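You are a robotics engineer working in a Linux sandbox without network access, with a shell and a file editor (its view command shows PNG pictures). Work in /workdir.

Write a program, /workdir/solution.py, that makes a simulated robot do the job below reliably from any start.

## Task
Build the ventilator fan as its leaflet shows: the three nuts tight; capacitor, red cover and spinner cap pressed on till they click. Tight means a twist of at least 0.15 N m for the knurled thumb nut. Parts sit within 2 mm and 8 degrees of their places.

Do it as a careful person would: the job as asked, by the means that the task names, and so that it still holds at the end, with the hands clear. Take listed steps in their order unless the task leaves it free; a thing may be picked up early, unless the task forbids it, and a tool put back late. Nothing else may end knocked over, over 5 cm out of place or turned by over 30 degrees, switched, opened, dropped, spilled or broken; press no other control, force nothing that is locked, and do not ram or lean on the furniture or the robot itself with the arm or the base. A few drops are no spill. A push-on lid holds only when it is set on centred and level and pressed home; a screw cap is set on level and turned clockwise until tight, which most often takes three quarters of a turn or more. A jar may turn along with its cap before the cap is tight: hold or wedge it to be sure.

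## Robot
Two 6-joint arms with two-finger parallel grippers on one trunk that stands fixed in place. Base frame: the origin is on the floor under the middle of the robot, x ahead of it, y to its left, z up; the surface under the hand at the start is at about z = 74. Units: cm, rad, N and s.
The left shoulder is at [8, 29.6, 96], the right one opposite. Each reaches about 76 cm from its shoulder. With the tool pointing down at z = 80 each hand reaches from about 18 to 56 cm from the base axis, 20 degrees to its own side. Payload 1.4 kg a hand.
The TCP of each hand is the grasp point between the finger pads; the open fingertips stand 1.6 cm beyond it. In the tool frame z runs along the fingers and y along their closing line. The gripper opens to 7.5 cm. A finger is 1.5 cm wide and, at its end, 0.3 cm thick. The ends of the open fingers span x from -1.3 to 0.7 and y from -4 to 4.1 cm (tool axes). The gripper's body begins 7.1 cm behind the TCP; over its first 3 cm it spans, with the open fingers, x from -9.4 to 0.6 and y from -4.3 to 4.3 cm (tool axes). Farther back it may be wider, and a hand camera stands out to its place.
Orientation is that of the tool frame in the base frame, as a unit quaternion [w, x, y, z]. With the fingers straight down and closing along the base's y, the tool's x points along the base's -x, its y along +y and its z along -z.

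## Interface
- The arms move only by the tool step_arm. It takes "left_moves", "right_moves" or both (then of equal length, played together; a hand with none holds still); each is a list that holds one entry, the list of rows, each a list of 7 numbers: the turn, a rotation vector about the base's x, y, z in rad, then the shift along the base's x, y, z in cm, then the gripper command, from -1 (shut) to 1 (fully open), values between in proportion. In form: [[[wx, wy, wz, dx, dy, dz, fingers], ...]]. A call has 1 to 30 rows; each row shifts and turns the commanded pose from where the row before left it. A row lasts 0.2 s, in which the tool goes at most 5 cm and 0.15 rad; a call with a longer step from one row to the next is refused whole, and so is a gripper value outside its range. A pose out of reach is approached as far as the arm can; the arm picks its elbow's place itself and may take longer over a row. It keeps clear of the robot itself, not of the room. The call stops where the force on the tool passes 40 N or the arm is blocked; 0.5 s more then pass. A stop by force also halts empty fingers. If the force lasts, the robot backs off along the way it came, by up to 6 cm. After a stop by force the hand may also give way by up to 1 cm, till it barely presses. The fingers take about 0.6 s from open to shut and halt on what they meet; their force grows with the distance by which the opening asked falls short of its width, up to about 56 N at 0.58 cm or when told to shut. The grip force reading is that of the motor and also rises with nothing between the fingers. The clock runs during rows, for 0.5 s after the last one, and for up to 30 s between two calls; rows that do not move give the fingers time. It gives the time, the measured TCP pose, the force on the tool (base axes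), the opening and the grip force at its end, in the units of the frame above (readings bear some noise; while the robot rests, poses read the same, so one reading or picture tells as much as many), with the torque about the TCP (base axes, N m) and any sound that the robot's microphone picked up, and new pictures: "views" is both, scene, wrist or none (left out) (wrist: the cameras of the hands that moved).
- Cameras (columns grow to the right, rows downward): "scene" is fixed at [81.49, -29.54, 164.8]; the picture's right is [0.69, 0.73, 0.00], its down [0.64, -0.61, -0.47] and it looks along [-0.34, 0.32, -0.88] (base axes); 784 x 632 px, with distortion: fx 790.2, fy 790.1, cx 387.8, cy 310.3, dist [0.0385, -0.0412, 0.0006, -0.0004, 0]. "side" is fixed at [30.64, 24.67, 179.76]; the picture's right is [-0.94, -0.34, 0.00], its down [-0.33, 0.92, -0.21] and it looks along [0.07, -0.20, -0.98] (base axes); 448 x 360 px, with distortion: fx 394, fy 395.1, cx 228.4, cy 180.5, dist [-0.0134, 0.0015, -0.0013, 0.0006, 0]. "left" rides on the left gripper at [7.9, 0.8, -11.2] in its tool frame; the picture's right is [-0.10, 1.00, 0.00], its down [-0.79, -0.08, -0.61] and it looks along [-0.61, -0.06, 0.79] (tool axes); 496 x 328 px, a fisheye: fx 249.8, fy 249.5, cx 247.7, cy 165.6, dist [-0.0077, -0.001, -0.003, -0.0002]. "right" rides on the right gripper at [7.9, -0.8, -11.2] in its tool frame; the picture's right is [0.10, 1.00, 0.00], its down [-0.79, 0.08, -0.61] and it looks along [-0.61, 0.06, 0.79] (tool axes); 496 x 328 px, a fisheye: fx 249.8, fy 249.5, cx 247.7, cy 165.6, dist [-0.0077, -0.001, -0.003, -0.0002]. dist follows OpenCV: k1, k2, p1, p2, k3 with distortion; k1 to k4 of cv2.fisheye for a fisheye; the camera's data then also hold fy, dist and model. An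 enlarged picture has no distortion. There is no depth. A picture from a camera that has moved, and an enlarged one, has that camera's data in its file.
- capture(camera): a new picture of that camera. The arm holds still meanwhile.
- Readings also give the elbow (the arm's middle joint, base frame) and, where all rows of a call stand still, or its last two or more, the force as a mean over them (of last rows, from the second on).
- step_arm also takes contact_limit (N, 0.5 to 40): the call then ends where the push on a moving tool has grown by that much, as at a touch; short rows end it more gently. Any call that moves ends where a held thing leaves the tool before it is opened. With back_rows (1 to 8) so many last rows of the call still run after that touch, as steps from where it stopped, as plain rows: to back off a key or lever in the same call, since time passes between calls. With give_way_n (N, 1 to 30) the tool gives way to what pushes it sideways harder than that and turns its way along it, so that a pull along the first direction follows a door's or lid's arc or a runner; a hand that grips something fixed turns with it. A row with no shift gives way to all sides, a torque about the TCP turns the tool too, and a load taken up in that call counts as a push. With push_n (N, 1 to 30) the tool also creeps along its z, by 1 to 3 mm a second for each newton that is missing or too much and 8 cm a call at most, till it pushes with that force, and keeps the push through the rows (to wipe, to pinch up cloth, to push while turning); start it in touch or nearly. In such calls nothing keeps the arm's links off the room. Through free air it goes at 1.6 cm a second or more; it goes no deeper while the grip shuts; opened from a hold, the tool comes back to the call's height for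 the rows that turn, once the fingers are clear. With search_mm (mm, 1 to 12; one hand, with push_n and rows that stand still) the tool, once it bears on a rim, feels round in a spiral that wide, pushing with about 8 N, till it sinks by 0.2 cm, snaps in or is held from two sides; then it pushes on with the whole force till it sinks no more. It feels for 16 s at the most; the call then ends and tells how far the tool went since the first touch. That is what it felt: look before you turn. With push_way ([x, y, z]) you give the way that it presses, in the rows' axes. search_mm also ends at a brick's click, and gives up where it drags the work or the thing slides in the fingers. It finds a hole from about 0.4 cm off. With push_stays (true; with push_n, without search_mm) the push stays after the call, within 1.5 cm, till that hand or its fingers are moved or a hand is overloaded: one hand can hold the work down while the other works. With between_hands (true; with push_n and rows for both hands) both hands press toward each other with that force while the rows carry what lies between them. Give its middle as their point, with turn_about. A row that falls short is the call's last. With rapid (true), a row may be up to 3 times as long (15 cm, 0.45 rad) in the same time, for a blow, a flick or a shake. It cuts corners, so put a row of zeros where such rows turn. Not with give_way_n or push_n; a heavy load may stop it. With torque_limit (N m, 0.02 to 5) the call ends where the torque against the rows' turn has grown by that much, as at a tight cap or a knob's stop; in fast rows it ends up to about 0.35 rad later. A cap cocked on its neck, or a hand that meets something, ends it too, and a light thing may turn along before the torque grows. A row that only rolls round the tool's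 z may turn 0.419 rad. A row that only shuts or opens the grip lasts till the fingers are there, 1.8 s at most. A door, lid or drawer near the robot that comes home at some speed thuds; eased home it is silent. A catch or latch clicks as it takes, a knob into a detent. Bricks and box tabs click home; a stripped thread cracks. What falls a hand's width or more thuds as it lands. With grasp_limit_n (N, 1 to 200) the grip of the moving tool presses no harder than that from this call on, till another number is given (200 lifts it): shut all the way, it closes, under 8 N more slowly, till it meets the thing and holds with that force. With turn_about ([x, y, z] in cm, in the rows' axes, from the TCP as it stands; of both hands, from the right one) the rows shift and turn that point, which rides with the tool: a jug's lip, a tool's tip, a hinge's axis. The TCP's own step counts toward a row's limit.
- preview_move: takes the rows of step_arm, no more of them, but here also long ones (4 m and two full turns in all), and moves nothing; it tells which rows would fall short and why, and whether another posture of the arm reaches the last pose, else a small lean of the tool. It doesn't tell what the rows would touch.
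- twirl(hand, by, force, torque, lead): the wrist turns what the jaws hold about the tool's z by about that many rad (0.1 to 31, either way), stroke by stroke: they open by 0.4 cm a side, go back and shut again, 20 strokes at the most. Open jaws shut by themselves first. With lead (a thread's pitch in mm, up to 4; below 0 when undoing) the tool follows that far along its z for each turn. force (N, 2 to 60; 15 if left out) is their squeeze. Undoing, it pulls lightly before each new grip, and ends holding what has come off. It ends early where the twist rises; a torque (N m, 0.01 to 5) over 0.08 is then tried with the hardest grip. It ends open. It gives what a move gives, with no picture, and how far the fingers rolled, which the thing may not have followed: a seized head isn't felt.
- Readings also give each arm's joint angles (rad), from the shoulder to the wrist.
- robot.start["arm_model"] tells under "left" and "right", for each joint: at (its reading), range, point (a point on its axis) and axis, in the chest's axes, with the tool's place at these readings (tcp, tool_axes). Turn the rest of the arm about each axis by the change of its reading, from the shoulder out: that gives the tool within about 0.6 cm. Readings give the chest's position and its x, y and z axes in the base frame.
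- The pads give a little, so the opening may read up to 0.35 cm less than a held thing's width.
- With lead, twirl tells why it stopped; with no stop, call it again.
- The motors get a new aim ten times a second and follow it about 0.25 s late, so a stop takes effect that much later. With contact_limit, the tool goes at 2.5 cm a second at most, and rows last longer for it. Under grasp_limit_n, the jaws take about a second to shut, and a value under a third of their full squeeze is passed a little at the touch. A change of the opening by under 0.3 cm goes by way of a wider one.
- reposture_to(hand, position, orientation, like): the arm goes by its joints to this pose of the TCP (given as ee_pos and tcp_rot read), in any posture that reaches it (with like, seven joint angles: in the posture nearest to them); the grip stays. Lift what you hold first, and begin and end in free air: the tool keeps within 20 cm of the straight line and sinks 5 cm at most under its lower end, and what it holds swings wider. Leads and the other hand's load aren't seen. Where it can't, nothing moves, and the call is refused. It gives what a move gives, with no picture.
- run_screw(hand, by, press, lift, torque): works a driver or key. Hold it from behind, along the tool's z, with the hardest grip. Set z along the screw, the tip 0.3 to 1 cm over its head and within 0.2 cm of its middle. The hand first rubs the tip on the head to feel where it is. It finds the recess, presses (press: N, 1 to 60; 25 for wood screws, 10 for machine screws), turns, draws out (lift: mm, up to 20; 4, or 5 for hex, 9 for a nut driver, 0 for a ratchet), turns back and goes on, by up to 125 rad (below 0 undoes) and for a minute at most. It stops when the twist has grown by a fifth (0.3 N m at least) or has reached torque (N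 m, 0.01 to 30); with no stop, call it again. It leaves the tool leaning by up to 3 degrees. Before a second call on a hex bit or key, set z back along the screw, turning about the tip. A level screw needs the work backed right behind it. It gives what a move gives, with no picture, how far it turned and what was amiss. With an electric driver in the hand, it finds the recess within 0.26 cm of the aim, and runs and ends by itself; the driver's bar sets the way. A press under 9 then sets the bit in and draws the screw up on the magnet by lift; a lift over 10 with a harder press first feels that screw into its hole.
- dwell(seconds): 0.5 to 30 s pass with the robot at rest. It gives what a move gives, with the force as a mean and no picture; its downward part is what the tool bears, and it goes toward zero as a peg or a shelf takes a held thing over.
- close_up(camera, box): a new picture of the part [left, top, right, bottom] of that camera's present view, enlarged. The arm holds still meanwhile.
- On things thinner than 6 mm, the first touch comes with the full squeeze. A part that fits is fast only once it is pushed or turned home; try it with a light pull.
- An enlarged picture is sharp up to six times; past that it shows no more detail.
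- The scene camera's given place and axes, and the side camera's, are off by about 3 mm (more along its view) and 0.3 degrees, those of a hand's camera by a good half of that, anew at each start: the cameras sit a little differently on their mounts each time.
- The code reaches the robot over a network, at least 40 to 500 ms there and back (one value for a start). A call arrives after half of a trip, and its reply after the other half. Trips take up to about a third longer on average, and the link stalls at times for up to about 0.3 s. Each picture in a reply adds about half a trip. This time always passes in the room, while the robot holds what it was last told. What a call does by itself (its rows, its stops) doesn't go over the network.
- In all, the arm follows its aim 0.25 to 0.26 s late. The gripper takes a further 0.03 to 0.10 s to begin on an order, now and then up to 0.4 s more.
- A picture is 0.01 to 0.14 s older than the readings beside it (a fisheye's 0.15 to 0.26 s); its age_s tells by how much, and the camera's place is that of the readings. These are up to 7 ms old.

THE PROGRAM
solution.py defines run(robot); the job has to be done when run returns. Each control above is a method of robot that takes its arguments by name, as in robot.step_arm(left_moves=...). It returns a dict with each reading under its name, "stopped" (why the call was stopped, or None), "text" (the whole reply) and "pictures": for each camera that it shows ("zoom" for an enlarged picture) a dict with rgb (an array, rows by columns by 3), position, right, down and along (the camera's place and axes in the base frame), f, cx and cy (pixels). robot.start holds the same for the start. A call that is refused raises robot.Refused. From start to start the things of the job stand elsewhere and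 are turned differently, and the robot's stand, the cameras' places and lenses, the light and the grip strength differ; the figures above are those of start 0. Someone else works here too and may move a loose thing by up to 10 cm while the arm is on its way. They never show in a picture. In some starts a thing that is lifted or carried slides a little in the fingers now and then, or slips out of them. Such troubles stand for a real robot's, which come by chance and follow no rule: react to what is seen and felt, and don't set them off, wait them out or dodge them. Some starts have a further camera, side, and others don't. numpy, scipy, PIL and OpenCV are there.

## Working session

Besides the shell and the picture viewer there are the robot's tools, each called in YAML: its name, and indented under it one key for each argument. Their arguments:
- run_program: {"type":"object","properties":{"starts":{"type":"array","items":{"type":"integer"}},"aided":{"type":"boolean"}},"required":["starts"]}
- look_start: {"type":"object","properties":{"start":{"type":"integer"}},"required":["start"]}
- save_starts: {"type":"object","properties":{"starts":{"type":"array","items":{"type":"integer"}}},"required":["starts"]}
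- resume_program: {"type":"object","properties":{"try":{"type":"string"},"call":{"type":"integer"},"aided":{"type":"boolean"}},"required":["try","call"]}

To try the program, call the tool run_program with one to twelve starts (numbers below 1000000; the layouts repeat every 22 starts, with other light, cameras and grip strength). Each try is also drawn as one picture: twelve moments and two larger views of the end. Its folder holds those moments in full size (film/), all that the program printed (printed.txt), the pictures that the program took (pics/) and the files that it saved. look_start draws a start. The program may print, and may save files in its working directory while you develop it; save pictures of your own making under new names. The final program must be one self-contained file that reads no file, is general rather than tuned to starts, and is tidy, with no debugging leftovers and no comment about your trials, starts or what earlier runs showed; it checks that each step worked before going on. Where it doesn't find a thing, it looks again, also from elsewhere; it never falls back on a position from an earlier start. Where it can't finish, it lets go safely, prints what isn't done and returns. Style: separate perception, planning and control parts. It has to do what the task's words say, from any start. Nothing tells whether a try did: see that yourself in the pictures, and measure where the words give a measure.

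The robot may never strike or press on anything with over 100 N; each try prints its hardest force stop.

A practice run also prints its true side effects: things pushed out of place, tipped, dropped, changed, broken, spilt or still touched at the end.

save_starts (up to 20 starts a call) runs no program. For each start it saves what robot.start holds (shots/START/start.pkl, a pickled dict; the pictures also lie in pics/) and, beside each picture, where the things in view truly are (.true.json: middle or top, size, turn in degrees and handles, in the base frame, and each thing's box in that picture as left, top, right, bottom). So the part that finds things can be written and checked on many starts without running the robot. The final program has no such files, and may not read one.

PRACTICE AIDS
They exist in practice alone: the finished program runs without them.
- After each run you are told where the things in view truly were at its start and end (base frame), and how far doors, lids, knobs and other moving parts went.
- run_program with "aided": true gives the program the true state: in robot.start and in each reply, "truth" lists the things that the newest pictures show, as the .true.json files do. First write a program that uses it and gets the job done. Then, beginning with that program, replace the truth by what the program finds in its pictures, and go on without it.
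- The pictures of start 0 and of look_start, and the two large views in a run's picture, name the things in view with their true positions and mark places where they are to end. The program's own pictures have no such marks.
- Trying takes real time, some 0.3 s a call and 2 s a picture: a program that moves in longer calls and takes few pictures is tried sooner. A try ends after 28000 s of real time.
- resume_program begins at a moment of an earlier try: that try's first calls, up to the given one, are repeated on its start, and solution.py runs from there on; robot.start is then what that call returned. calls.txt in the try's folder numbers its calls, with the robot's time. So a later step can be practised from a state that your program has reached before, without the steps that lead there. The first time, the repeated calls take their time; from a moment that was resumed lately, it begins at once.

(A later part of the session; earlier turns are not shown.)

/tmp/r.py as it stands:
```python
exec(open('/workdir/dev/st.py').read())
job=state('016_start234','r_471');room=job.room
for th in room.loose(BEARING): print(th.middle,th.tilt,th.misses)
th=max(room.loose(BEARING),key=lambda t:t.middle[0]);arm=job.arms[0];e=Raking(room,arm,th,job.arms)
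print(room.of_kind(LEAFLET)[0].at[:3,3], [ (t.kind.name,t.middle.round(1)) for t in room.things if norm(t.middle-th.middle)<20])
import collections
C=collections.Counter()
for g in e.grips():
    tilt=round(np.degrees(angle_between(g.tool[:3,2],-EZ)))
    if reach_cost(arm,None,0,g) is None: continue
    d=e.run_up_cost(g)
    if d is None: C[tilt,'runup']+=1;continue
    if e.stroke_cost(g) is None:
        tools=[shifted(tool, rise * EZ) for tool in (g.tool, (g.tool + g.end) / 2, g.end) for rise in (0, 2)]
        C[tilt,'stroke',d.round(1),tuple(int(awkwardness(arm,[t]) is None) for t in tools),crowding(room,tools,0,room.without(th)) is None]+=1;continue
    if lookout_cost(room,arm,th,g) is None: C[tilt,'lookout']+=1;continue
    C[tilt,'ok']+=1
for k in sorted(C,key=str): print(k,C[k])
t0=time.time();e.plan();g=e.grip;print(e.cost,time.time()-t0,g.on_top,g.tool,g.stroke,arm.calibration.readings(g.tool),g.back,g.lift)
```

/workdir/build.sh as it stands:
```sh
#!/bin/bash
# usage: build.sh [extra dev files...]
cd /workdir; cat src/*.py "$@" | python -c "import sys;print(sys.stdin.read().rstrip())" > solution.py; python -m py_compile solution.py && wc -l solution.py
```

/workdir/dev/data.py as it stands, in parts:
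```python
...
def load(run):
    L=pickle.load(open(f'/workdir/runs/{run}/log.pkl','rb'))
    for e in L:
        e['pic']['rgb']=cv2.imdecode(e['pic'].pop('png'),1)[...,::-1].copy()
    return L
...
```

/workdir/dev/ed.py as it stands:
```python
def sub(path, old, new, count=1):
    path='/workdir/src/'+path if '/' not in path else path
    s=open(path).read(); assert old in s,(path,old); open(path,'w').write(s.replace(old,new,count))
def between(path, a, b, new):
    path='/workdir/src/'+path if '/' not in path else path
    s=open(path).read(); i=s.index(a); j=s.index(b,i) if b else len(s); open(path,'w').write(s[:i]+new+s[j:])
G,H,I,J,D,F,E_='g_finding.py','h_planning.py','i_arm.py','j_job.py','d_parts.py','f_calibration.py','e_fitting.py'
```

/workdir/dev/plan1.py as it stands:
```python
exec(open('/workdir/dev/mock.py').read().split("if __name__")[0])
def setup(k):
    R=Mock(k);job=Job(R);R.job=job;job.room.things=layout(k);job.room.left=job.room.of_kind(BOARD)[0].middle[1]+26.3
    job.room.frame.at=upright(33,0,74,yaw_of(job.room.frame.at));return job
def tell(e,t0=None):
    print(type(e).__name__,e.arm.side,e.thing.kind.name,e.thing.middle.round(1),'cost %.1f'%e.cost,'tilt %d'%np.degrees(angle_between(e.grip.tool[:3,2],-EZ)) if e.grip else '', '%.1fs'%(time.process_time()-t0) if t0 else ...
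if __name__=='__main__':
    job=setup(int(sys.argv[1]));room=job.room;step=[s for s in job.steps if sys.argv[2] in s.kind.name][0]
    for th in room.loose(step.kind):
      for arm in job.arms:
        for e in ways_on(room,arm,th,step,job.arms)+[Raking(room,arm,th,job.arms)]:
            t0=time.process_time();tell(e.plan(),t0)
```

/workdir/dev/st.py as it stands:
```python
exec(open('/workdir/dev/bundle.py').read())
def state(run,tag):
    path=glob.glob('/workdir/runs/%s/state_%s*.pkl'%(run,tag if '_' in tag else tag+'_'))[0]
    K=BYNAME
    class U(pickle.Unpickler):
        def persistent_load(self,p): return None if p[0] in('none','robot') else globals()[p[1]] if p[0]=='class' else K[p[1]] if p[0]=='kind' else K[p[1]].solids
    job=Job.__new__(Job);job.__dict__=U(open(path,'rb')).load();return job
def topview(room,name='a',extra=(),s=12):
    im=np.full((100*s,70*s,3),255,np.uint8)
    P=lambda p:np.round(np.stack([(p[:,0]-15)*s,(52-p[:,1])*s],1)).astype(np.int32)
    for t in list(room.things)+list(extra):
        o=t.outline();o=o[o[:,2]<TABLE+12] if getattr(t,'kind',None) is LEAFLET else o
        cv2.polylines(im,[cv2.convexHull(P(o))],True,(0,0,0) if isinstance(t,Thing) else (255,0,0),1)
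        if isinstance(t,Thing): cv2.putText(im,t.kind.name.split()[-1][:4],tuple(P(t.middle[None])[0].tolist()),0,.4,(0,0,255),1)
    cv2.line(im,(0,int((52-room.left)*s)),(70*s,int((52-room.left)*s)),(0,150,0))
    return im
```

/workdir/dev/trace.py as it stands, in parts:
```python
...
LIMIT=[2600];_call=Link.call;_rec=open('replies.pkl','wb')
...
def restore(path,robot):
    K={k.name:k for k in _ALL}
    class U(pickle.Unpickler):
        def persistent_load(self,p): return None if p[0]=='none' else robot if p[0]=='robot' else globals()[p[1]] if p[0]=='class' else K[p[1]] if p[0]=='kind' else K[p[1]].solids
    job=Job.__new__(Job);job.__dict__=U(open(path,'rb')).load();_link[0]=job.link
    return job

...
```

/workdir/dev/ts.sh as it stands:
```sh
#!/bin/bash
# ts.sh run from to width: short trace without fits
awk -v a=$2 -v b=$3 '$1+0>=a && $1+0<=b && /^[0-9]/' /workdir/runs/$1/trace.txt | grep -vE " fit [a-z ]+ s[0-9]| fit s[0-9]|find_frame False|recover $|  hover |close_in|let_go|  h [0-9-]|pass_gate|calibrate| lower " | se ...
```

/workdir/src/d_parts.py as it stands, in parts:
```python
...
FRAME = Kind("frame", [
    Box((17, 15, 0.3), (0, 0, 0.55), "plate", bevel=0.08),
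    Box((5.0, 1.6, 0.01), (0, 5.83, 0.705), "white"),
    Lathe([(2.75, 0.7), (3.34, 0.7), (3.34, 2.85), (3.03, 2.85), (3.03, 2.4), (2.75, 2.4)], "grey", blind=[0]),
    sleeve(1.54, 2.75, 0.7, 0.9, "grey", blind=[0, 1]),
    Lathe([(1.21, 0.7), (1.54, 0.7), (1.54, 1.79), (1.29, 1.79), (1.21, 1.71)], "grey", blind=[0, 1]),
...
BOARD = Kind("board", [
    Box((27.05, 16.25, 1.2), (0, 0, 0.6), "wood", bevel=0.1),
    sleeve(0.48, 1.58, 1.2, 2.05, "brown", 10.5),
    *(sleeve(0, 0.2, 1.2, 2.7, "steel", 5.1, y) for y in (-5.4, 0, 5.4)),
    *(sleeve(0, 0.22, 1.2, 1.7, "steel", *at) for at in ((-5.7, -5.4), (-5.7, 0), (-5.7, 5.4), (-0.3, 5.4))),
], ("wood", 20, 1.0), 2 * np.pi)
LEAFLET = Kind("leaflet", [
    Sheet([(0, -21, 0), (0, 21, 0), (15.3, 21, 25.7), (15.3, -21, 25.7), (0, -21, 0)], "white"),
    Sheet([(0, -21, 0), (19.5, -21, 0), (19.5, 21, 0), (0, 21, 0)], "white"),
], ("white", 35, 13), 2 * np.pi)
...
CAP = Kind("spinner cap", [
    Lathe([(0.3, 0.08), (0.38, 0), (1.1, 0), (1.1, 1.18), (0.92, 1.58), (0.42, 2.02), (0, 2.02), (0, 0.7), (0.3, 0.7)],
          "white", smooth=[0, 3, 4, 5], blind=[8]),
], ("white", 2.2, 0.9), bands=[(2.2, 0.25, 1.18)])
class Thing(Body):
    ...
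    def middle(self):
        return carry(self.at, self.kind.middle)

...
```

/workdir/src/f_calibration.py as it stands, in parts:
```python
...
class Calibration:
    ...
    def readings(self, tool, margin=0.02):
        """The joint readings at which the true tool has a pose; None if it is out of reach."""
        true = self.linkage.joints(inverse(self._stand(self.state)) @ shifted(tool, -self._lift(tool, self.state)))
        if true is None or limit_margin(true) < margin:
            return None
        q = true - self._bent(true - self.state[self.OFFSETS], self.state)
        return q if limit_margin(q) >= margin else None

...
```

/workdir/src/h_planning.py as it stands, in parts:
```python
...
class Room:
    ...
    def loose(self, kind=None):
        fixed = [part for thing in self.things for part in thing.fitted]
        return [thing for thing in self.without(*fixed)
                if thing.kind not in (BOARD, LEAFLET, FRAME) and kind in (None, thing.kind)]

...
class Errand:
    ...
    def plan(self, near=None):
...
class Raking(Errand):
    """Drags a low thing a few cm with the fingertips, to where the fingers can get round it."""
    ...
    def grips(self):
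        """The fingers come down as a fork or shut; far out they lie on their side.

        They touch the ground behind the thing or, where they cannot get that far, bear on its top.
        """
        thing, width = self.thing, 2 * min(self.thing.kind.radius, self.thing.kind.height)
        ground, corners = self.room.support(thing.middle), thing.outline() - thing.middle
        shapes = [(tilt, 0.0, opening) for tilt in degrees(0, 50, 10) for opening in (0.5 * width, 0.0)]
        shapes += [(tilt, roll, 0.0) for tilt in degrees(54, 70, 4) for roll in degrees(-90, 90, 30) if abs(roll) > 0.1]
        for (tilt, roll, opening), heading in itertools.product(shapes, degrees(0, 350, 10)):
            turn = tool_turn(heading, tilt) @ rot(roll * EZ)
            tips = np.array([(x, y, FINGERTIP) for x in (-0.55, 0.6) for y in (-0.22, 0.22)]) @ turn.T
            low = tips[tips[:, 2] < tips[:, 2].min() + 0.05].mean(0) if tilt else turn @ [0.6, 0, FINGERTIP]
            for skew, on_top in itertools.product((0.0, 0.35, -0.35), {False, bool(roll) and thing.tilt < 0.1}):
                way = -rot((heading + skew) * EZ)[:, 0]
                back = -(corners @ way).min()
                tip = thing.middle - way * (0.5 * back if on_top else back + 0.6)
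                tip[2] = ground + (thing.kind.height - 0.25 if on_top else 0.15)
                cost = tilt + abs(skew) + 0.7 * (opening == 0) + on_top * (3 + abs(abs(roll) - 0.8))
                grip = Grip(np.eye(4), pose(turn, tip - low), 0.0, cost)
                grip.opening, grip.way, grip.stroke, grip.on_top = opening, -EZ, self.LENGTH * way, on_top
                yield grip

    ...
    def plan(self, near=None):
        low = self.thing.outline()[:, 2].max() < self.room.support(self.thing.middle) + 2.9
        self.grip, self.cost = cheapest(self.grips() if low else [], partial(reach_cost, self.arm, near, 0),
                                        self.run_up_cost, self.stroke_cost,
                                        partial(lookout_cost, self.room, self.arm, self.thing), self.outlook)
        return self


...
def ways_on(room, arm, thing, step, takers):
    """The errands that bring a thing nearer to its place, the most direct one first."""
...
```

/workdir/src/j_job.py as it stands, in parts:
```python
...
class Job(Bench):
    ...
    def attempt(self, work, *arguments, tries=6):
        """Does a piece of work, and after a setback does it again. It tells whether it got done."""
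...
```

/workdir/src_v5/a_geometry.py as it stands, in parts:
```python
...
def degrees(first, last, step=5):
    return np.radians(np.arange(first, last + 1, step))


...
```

```bash
cd /workdir && export OPENBLAS_NUM_THREADS=1 && python - <<'E'
exec(open('dev/ed.py').read())
sub(H,"for tilt in degrees(54, 70, 4) for roll in degrees(-90, 90, 30) if abs(roll) > 0.1]","for tilt in degrees(54, 69, 3) for roll in degrees(-90, 90, 15) if abs(roll) > 0.4]")
E
python /tmp/r.py | grep -E "ok|True \[" ; sed -n '/^46[0-9] \|^47[0-2] /p' runs/016_start234/trace.txt | cut -c1-120 | tail -8; sed -n '470,474p' runs/016_start234/calls.txt | cut -c1-100
cat > dev/resume.py <<'E'
def _run(robot):
    job=restore(STATE,robot);_n[0]=N0;job.link.robot=robot
    job.link.readings.update(robot.start);job.setback=None
    LIMIT[0]=robot.start['t']+SPAN
    job.attempt=job.attempt
    for _ in range(STEPS):
        if not job.undone or not job.attempt(job.fit,tries=6): break
    if not job.undone: job.attempt(job.look_over)
    print([s.kind.name for s in job.undone])
E
echo "STATE='/workdir/runs/016_start234/state_r_471.pkl';N0=471;SPAN=400;STEPS=1" > /tmp/cfg.py; ./build.sh dev/trace.py /tmp/cfg.py dev/resume.py
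```

```text
(54, 'ok') 11
(54, 'stroke', 0.0, (0, 0, 0, 0, 0, 0), True) 18
(57, 'ok') 21
(57, 'stroke', 0.0, (0, 0, 0, 0, 0, 0), True) 34
(57, 'stroke', 0.0, (0, 0, 0, 0, 1, 1), True) 1
(57, 'stroke', 0.0, (0, 0, 1, 1, 1, 1), True) 2
(57, 'stroke', 1.5, (1, 1, 0, 0, 0, 0), False) 1
(57, 'stroke', 1.5, (1, 1, 0, 0, 0, 0), True) 1
(57, 'stroke', 1.8, (1, 1, 0, 0, 0, 0), True) 10
(60, 'ok') 11
(60, 'stroke', 0.0, (0, 0, 0, 0, 0, 0), True) 79
(60, 'stroke', 0.0, (0, 0, 0, 0, 1, 1), True) 2
(60, 'stroke', 1.5, (1, 1, 0, 0, 0, 0), False) 2
(60, 'stroke', 1.5, (1, 1, 0, 0, 0, 0), True) 3
(60, 'stroke', 1.8, (1, 1, 0, 0, 0, 0), False) 1
(60, 'stroke', 1.8, (1, 1, 0, 0, 0, 0), True) 8
(60, 'stroke', 2.1, (1, 1, 0, 0, 0, 0), True) 17
(60, 'stroke', 2.4, (1, 1, 0, 0, 0, 0), True) 5
(63, 'ok') 3
(63, 'stroke', 0.0, (0, 0, 0, 0, 0, 0), True) 128
(63, 'stroke', 1.2, (1, 1, 0, 0, 0, 0), True) 2
(63, 'stroke', 1.5, (1, 1, 0, 0, 0, 0), True) 6
(63, 'stroke', 2.1, (1, 1, 0, 0, 0, 0), False) 1
(63, 'stroke', 2.1, (1, 1, 0, 0, 0, 0), True) 7
(66, 'ok') 2
(66, 'stroke', 0.0, (0, 0, 0, 0, 0, 0), True) 142
(66, 'stroke', 1.5, (1, 1, 0, 0, 0, 0), True) 10
(66, 'stroke', 1.8, (1, 0, 0, 0, 0, 0), True) 2
(66, 'stroke', 1.8, (1, 1, 0, 0, 0, 0), True) 6
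(66, 'stroke', 2.1, (0, 0, 0, 0, 0, 0), True) 2
(66, 'stroke', 2.1, (1, 0, 0, 0, 0, 0), True) 4
(66, 'stroke', 2.1, (1, 1, 0, 0, 0, 0), True) 2
(66, 'stroke', 2.4, (1, 1, 0, 0, 0, 0), True) 1
(69, 'stroke', 0.0, (0, 0, 0, 0, 0, 0), True) 162
(69, 'stroke', 1.5, (1, 0, 0, 0, 0, 0), True) 2
(69, 'stroke', 1.5, (1, 1, 0, 0, 0, 0), True) 9
(69, 'stroke', 1.8, (0, 0, 0, 0, 0, 0), True) 4
(69, 'stroke', 1.8, (1, 0, 0, 0, 0, 0), True) 4
(69, 'stroke', 1.8, (1, 1, 0, 0, 0, 0), True) 5
(69, 'stroke', 2.1, (0, 0, 0, 0, 0, 0), True) 5
(69, 'stroke', 2.1, (1, 0, 0, 0, 0, 0), True) 1
(69, 'stroke', 2.1, (1, 1, 0, 0, 0, 0), True) 3
9.556957906362376 6.425828695297241 True [[ 0.5   0.6   0.62 76.55]
471 802    fit bearing s0.50 sh1.00 d [ 0.07 -0.02 -0.05] [-0. -0. -0.] chi0
471 802   search L [77.07 12.65 74.39] 4.60 [bearing] -> [bearing[77.3 12.5 74. ]]
471 802  SETBACK no way to take the bearing
471 802 recover 
472 808  find_frame False
472 808 fit step:bearing
472 808  reconsider bearing[77.3 12.5 74. ]
472 808   hover [77.25 12.49 74.39] 22 0.00
470 802.3 s close_up
471 803.1 s close_up
472 808.3 s step_arm
473 810.1 s step_arm
474 810.4 s close_up
2972 solution.py
```

resume_program:
  try: "016_start234"
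  call: 471

```text
start 234: the program ran to its end; ended at 952 s after 84 calls; force stops 1, the hardest at 40 N; side effects: none; picture: runs/017_start234/film.png
truly, at the start (base frame, cm): ventilator frame middle [34.7, -4.1, 77.3], turned 96.0 degrees; long distance tube middle [47.8, 10.4, 77.2], turned 143.0 degrees; long distance tube middle [46.1, 26.0, 76.0], turned 180.0 degrees; long distance tube middle [69.8, 11.2, 76.0], turned 139.0 degrees; red-sealed bearing middle [58.9, 9.0, 75.6], turned 132.0 degrees; small wound stator middle [55.3, -23.1, 75.9], turned -168.0 degrees; cage rotor middle [40.1, 25.4, 79.0], turned 83.0 degrees; nylon spacer middle [53.6, -13.6, 74.5], turned 9.0 degrees; three-eared end shield middle [42.3, -34.9, 75.4], turned -75.0 degrees; shaft collar middle [50.0, 27.9, 74.4], turned 115.0 degrees; fan propeller middle [60.7, -3.1, 75.1], turned -15.0 degrees; porcelain fuse carrier middle [69.9, 16.2, 75.0], turned 137.0 degrees; knurled thumb nut middle [35.3, 20.2, 74.7], turned 24.0 degrees; knurled thumb nut middle [63.6, 18.8, 75.9], turned 47.0 degrees; knurled thumb nut middle [62.9, 24.9, 74.7], turned -60.0 degrees; spinner cap middle [48.7, -5.0, 74.9], turned 47.0 degrees
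truly, at the end (base frame, cm): ventilator frame middle [35.3, -0.3, 77.3], turned 156.0 degrees; long distance tube middle [37.3, 4.0, 77.4], turned 78.0 degrees; long distance tube middle [30.5, -0.9, 77.4], turned -174.0 degrees; long distance tube middle [38.1, -4.3, 77.4], turned 105.0 degrees; red-sealed bearing middle [35.3, -0.4, 80.0], turned 31.0 degrees; red-sealed bearing middle [35.3, -0.4, 75.6], turned 110.0 degrees; small wound stator middle [35.3, -0.3, 77.5], turned -21.0 degrees; cage rotor middle [35.3, -0.4, 80.2], turned 40.0 degrees; nylon spacer middle [35.3, -0.4, 79.1], turned 115.0 degrees; three-eared end shield middle [42.3, -34.9, 75.4], turned -75.0 degrees; shaft collar middle [50.0, 27.9, 74.4], turned 115.0 degrees; fan propeller middle [60.7, -3.1, 75.1], turned -15.0 degrees; porcelain fuse carrier middle [32.2, 6.8, 76.1], turned 155.0 degrees; knurled thumb nut middle [35.3, 20.2, 74.7], turned 24.0 degrees; knurled thumb nut middle [63.6, 18.8, 75.9], turned 47.0 degrees; knurled thumb nut middle [62.9, 24.9, 74.7], turned -60.0 degrees
['end shield', 'nut', 'nut', 'nut', 'collar', 'propeller', 'spinner cap']
```

```bash
cd /workdir && dev/ts.sh 017_start234 471 560 150 | head -50
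```

```text
471 fit
471 reconsider bearing[77.3 12.5 74. ]
474 search L [77.25 12.49 74.39] 4.60 [bearing] -> [bearing[76.9 12.6 74. ]]
474 rake Raking L bearing[76.9 12.6 74. ] cost 9.2 tilt57 w0.0 o0.0
486 reconsider bearing[72.6 11.1 74. ]
490 search L [72.61 11.1 74.39] 4.60 [bearing] -> [bearing[73.9 11.3 74. ]]
490 reconsider bearing[73.9 11.3 74. ]
493 search L [73.91 11.27 74.41] 4.60 [bearing] -> [bearing[73.2 11.6 74. ]]
493 rake Raking L bearing[73.2 11.6 74. ] cost 4.1 tilt54 w0.0 o0.0
503 reconsider bearing[69.2 9.4 74. ]
507 search L [69.2 9.41 74.4 ] 4.60 [bearing] -> [bearing[70.1 9.7 74. ]]
507 take Errand L bearing[70.1 9.7 74. ] cost 2.8 tilt45 w2.4 o4.0
520 held w2.25 [0.16 -0.02 -0.08 -0. 0.01 0. ]
520 put_down L [44. 34. 74.05]
528 take Fitting L bearing[43.9 34.1 74. ] cost 0.7 tilt0 w2.4 o4.0
536 held w2.27 [-0.15 0.02 0.02 0. 0.01 -0. ]
536 set_in Fitting L bearing[43.7 34.2 75.3] cost 0.7 tilt0 w2.4 o4.0
555 misfit -> 0.09 0.01
555 secure -> True
555 DONE bearing cpu 28
```

```bash
cd /workdir && export OPENBLAS_NUM_THREADS=1 && (python dev/mock.py 0 1 2 3 4 5 6 7 8 9 > /tmp/m1.txt 2>&1 & python dev/mock.py 10 11 12 13 14 15 16 17 18 19 > /tmp/m2.txt 2>&1; wait); cat /tmp/m1.txt /tmp/m2.txt | sed -E 's/\[[0-9]+\] ?//g' | python -c "
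import sys,re
for l in sys.stdin:
    w=[x for x in l.split() if not re.fullmatch(r'[a-z]{3}[LR]',x)]
    print(' '.join(w)[:330])"
```

```text
0 t1220 calls 537 pics 180 cpu 25 SITE:fraL[37. 0.] rotL34 UP:nutL39 UP:proR50 UP:capL30(3.9)
1 t1276 calls 561 pics 182 cpu 31 UP:capR UP:nutL SITE:fraR[33. 0.] UP:covR45 UP:tubL20 UP:beaL44 UP:proR45
2 t1461 calls 668 pics 211 cpu 41 UP:beaL SITE:fraR9[33. -8.] MOVE:capL43(5.2) UP:capR55(3.9) UP:carR34(4.3) UP:tubL19 UP:spaL44 UP:colL19 UP:proR40 UP:capL34
3 t1445 calls 652 pics 210 cpu 35 UP:nutR SITE:fraR[33. 0.] MOVE:capL UP:capL55 UP:tubR19 UP:tubL34 MOVE:rotL9 rotL54 UP:spaR19 UP:shiR20 UP:nutL39 UP:colR49 UP:proR40 ['LIMIT capacitor [-0.12 1.12 1.03 1.58 1.64 -0.1 ]', 'LIMIT capacitor [-0.12 1.13 0.97 1.62 1.64 -0.1 ]', 'LIMIT capacitor [-0.12 1.09 1.04 1.6 1.64 -0.1 ]', 'LI
4 t1232 calls 545 pics 179 cpu 25 SITE:fraL[35. -4.] UP:capL19 rotL44 UP:shiR20 UP:proR39
5 t1376 calls 617 pics 205 cpu 38 UP:beaR SITE:fraR[33. 0.] UP:capL44 UP:carL20 UP:tubL29 UP:tubL44 UP:shiR35 UP:colL24 UP:proR50 UP:capL34
6 t1241 calls 547 pics 182 cpu 26 SITE:fraL[33. 0.] UP:tubL34 rotL29 UP:beaL40 UP:nutL19 UP:proR25 capL(3.8)
7 t1287 calls 574 pics 188 cpu 29 UP:beaR SITE:fraR[33. 0.] UP:carL30 UP:shiR20 UP:nutL34 UP:proR45 UP:capR20
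8 t1337 calls 608 pics 198 cpu 31 SITE:fraR[37. -4.] UP:capR19 UP:carL20 UP:staR UP:spaL45 UP:nutL29 UP:colL25 UP:proR40
9 t1402 calls 623 pics 202 cpu 34 UP:nutR UP:beaL UP:capR SITE:fraR[33. 0.] UP:capL29 UP:carR55 UP:tubR54 UP:tubL39 UP:nutL39 UP:proR40
10 t1393 calls 629 pics 205 cpu 81 SITE:fraR10[33. 0.] MOVE:carL TIP:carL35(4.2) MOVE:carL UP:carL35 UP:tubL20 UP:tubL29 UP:spaL UP:beaL44 UP:proR50 UP:capL34 ["HIT fram r ['frame'] -0.0 [46. 1. 80.] w7.5"]
11 t1305 calls 577 pics 189 cpu 31 UP:beaR SITE:fraR[33. -4.] MOVE:carL44(4.4) UP:carR34 UP:tubL29 UP:nutL39 UP:proR40
12 t1294 calls 582 pics 190 cpu 34 UP:staR SITE:fraL14[35. 0.] MOVE:capL39(3.7) UP:capR54 UP:carL44 UP:colL24 UP:proR55
Setback: no way to take the spinner cap.
Setback: no way to take the spinner cap.
13 t1443 calls 677 pics 211 cpu 51 UNDONE ['spinner cap'] UP:tubR UP:beaR SITE:fraR[31. 4.] MOVE:capL24(6.5) UP:capL34 UP:carL19 UP:covR29 UP:tubL24 UP:staR UP:spaL34 UP:beaL54 UP:nutR34 UP:proR40
14 t1254 calls 550 pics 181 cpu 40 SITE:fraR[33. -4.] UP:carL49 UP:tubL45 UP:beaL19 UP:nutL40 RAKE:nutL29[-4. 1. -0.] UP:proR30
15 t1337 calls 603 pics 192 cpu 59 UP:nutR SITE:fraR[35. -4.] UP:capL45 MOVE:carL29(7.0) UP:carR54 UP:tubL25 UP:shiR30 UP:nutL40 UP:proR45
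16 t1223 calls 541 pics 177 cpu 27 UP:shiR SITE:fraR15[33. -4.] UP:tubL25 UP:spaL44 UP:beaL50(4.1) UP:proR30
17 t1281 calls 569 pics 188 cpu 29 UP:tubR SITE:fraR[33. 0.] UP:carL34(3.5) beaL(3.9) rotL19 MOVE:nutL14 UP:nutL35 UP:colL35 UP:proR40 UP:capL39
18 t1273 calls 569 pics 189 cpu 27 SITE:fraR10[33. -4.] UP:capR25 UP:covR40 UP:tubR34 UP:tubR54 UP:nutL20 UP:colL30 UP:proR45 ['LIMIT tube [ 0.41 1.12 1.02 1.55 1.78 -0.31]', 'LIMIT tube [ 0.41 1.08 1.06 1.55 1.78 -0.31]']
19 t1397 calls 635 pics 205 cpu 42 UP:tubL UP:capR SITE:fraR[33. -4.] UP:capR34 MOVE:carL45(4.2) UP:carL55(5.2) UP:covR10 UP:tubL30 rotL40 UP:spaL19 UP:shiR25 UP:proR39
```

```bash
cd /workdir && export OPENBLAS_NUM_THREADS=1 && cat > /tmp/p.py <<'E'
exec(open('/workdir/dev/plan1.py').read().split("if __name__")[0])
job=setup(13);room=job.room
for t in room.things: print(t.kind.name,t.middle.round(1),round(np.degrees(t.tilt)),end='; ')
print()
step=job.steps[-1]
room.things=[t for t in room.things if t.kind in(BOARD,LEAFLET,FRAME,CAP)]
for th in room.loose(step.kind):
  for arm in job.arms:
    for e in ways_on(room,arm,th,step,job.arms)+[Raking(room,arm,th,job.arms)]:
        t0=time.process_time();tell(e.plan(),t0)
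E
python /tmp/p.py; python - <<'E'
import json,glob
for f in glob.glob('/workdir/shots/13/**/*scene*.true.json',recursive=True):
    d=json.load(open(f));print([ (x['name'],x.get('middle')) for x in (d if isinstance(d,list) else d['things']) if 'cap' in x['name']])
E
grep -E "cap\[" runs/016_start233/trace.txt | head -5 | cut -c1-400
```

```text
[]
47 87  search L [48. 20. 74.] 12 [board,frame,capacitor,fuse carrier,red cover,tube,tube,tube,bearing,stator,rotor,nylon spacer,bearing,end shield,nut,nut,nut,collar,propeller,spinner cap] -> [cap[41. 30. 74.],nut[40.6 15.1 75.2]]
61 114 reconsider cap[41. 30. 74.]
64 117  search L [41.03 30.02 75.01] 5.11 [spinner cap] -> [cap[41.2 30.1 74. ]]
64 117 ROOM frame[49.2 -6.8 74. ] board[51.7 15.3 73.9] leaflet[72.5 -7.8 74. ] propeller[64.3 -5.2 74. ] shield[ 50.1 -37.3  74. ] cover[ 64.7 -18.7  73.8] spacer[61.6  3.7 74. ] collar[23.4 -4.3 74. ] tube[37.6  1.5 74. ] nut[55.5  7.5 75.2] nut[52.2 26.2 74. ] bearing[32.3  2.3 74. ] tube[61.7 29.3 74. ] carrier[58.4 21.  75.1] bearing[71.8 17.7 74. ] tube[41.8  4.4 74. ] rotor[37.2 -6.6 74. ] Traceback (most recent call last):
  File "/tmp/p.py", line 1, in <module>
    exec(open('/workdir/dev/plan1.py').read().split("if __name__")[0])
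    ~~~~^^^^^^^^^^^^^^^^^^^^^^^^^^^^^^^^^^^^^^^^^^^^^^^^^^^^^^^^^^^^^^
  File "<string>", line 1
    exec(open('/workdir/dev/mock.py').read().split("
                                                   ^
SyntaxError: unterminated string literal (detected at line 1)
```

```bash
cd /workdir && export OPENBLAS_NUM_THREADS=1 && sed -i '1s/.*/exec(open("\/workdir\/dev\/plan1.py").read().rsplit("if __name__",1)[0])/' /tmp/p.py && python /tmp/p.py
```

```text
frame [33.   0.  77.4] 0; board [52.3 15.7 75.3] 0; leaflet [73.2 -7.7 86.9] 0; propeller [65.1 -5.  75.1] 0; end shield [ 50.6 -37.3  75.4] 0; stator [ 23.6 -16.2  75.9] 0; nylon spacer [62.4  4.  74.5] 0; red cover [ 65.4 -18.6  75.3] 0; tube [38.1  1.8 76. ] 0; collar [23.9 -4.  74.5] 0; tube [62.5 29.7 76. ] 0; nut [52.9 26.6 74.7] 0; tube [42.4  4.7 76. ] 0; nut [56.2  7.8 75.9] 0; nut [40.9 15.4 75.9] 0; fuse carrier [59.2 21.4 76.1] 0; rotor [37.7 -6.5 79. ] 0; bearing [32.8  2.6 74.4] 0; bearing [72.6 17.9 74.4] 0; capacitor [47.9 37.5 75.3] 90; spinner cap [ 78.1 -49.   75. ] 104; 
Fitting left spinner cap [ 78.1 -49.   75. ] cost inf  0.0s
Errand left spinner cap [ 78.1 -49.   75. ] cost inf  0.0s
Moving left spinner cap [ 78.1 -49.   75. ] cost inf  0.0s
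Raking left spinner cap [ 78.1 -49.   75. ] cost inf  0.7s
Fitting right spinner cap [ 78.1 -49.   75. ] cost inf  0.0s
Errand right spinner cap [ 78.1 -49.   75. ] cost inf  0.0s
Moving right spinner cap [ 78.1 -49.   75. ] cost inf  0.0s
Raking right spinner cap [ 78.1 -49.   75. ] cost inf  0.8s
```

```bash
cd /workdir && export OPENBLAS_NUM_THREADS=1 && (python dev/tfind.py 220 221 222 223 224 225 > /tmp/f1.txt 2>&1 & python dev/tfind.py 230 231 232 233 234 239 > /tmp/f2.txt 2>&1; wait); cat /tmp/f1.txt /tmp/f2.txt | cut -c1-260; ./build.sh dev/trace.py
```

```text
220 7s missing [] cap 0.54?[61. 35.]
221 9s missing ['bearing'] cap 0.40?[44. 17.]
222 9s missing [] cap 0.53?[64.  6.] | capac 0.37? T89[70. 13.]
223 11s missing [] capac 0.47? T90[52. 29.] | rotor 0.42? T89[62. 32.] | cap 0.41?[37. 21.] | tube 0.24? T90[46. 39.]
224 7s missing [] cap 0.58?[46. 30.]
225 13s missing [] space 0.52? BAD [ 0.7  2.4 -1.2] true [42.8, 26.1, 75.7] T0 | cap 0.42?[67. 21.] | carri 0.38? T89 BAD [ 0.5  1.5 -1.1] true [61.6, 27.2, 76.2] T0
230 8s missing [] cap 0.60?[68. 29.] | carri 0.46? T89[54. 31.]
231 10s missing [] carri 0.41? T89[68. 10.] | cap 0.29?[52. 28.]
232 11s missing ['nut', 'collar'] cap 0.45?[43. 21.] | capac 0.30? T89[70. 26.]
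233 11s missing ['nut', 'spinner cap'] capac 0.18? T89[ 82. -48.]
234 9s missing ['bearing'] cap 0.39?[48. -5.]
239 8s missing [] cap 0.56?[34. -2.] | carri 0.48? T90[69. 10.]
2962 solution.py
```

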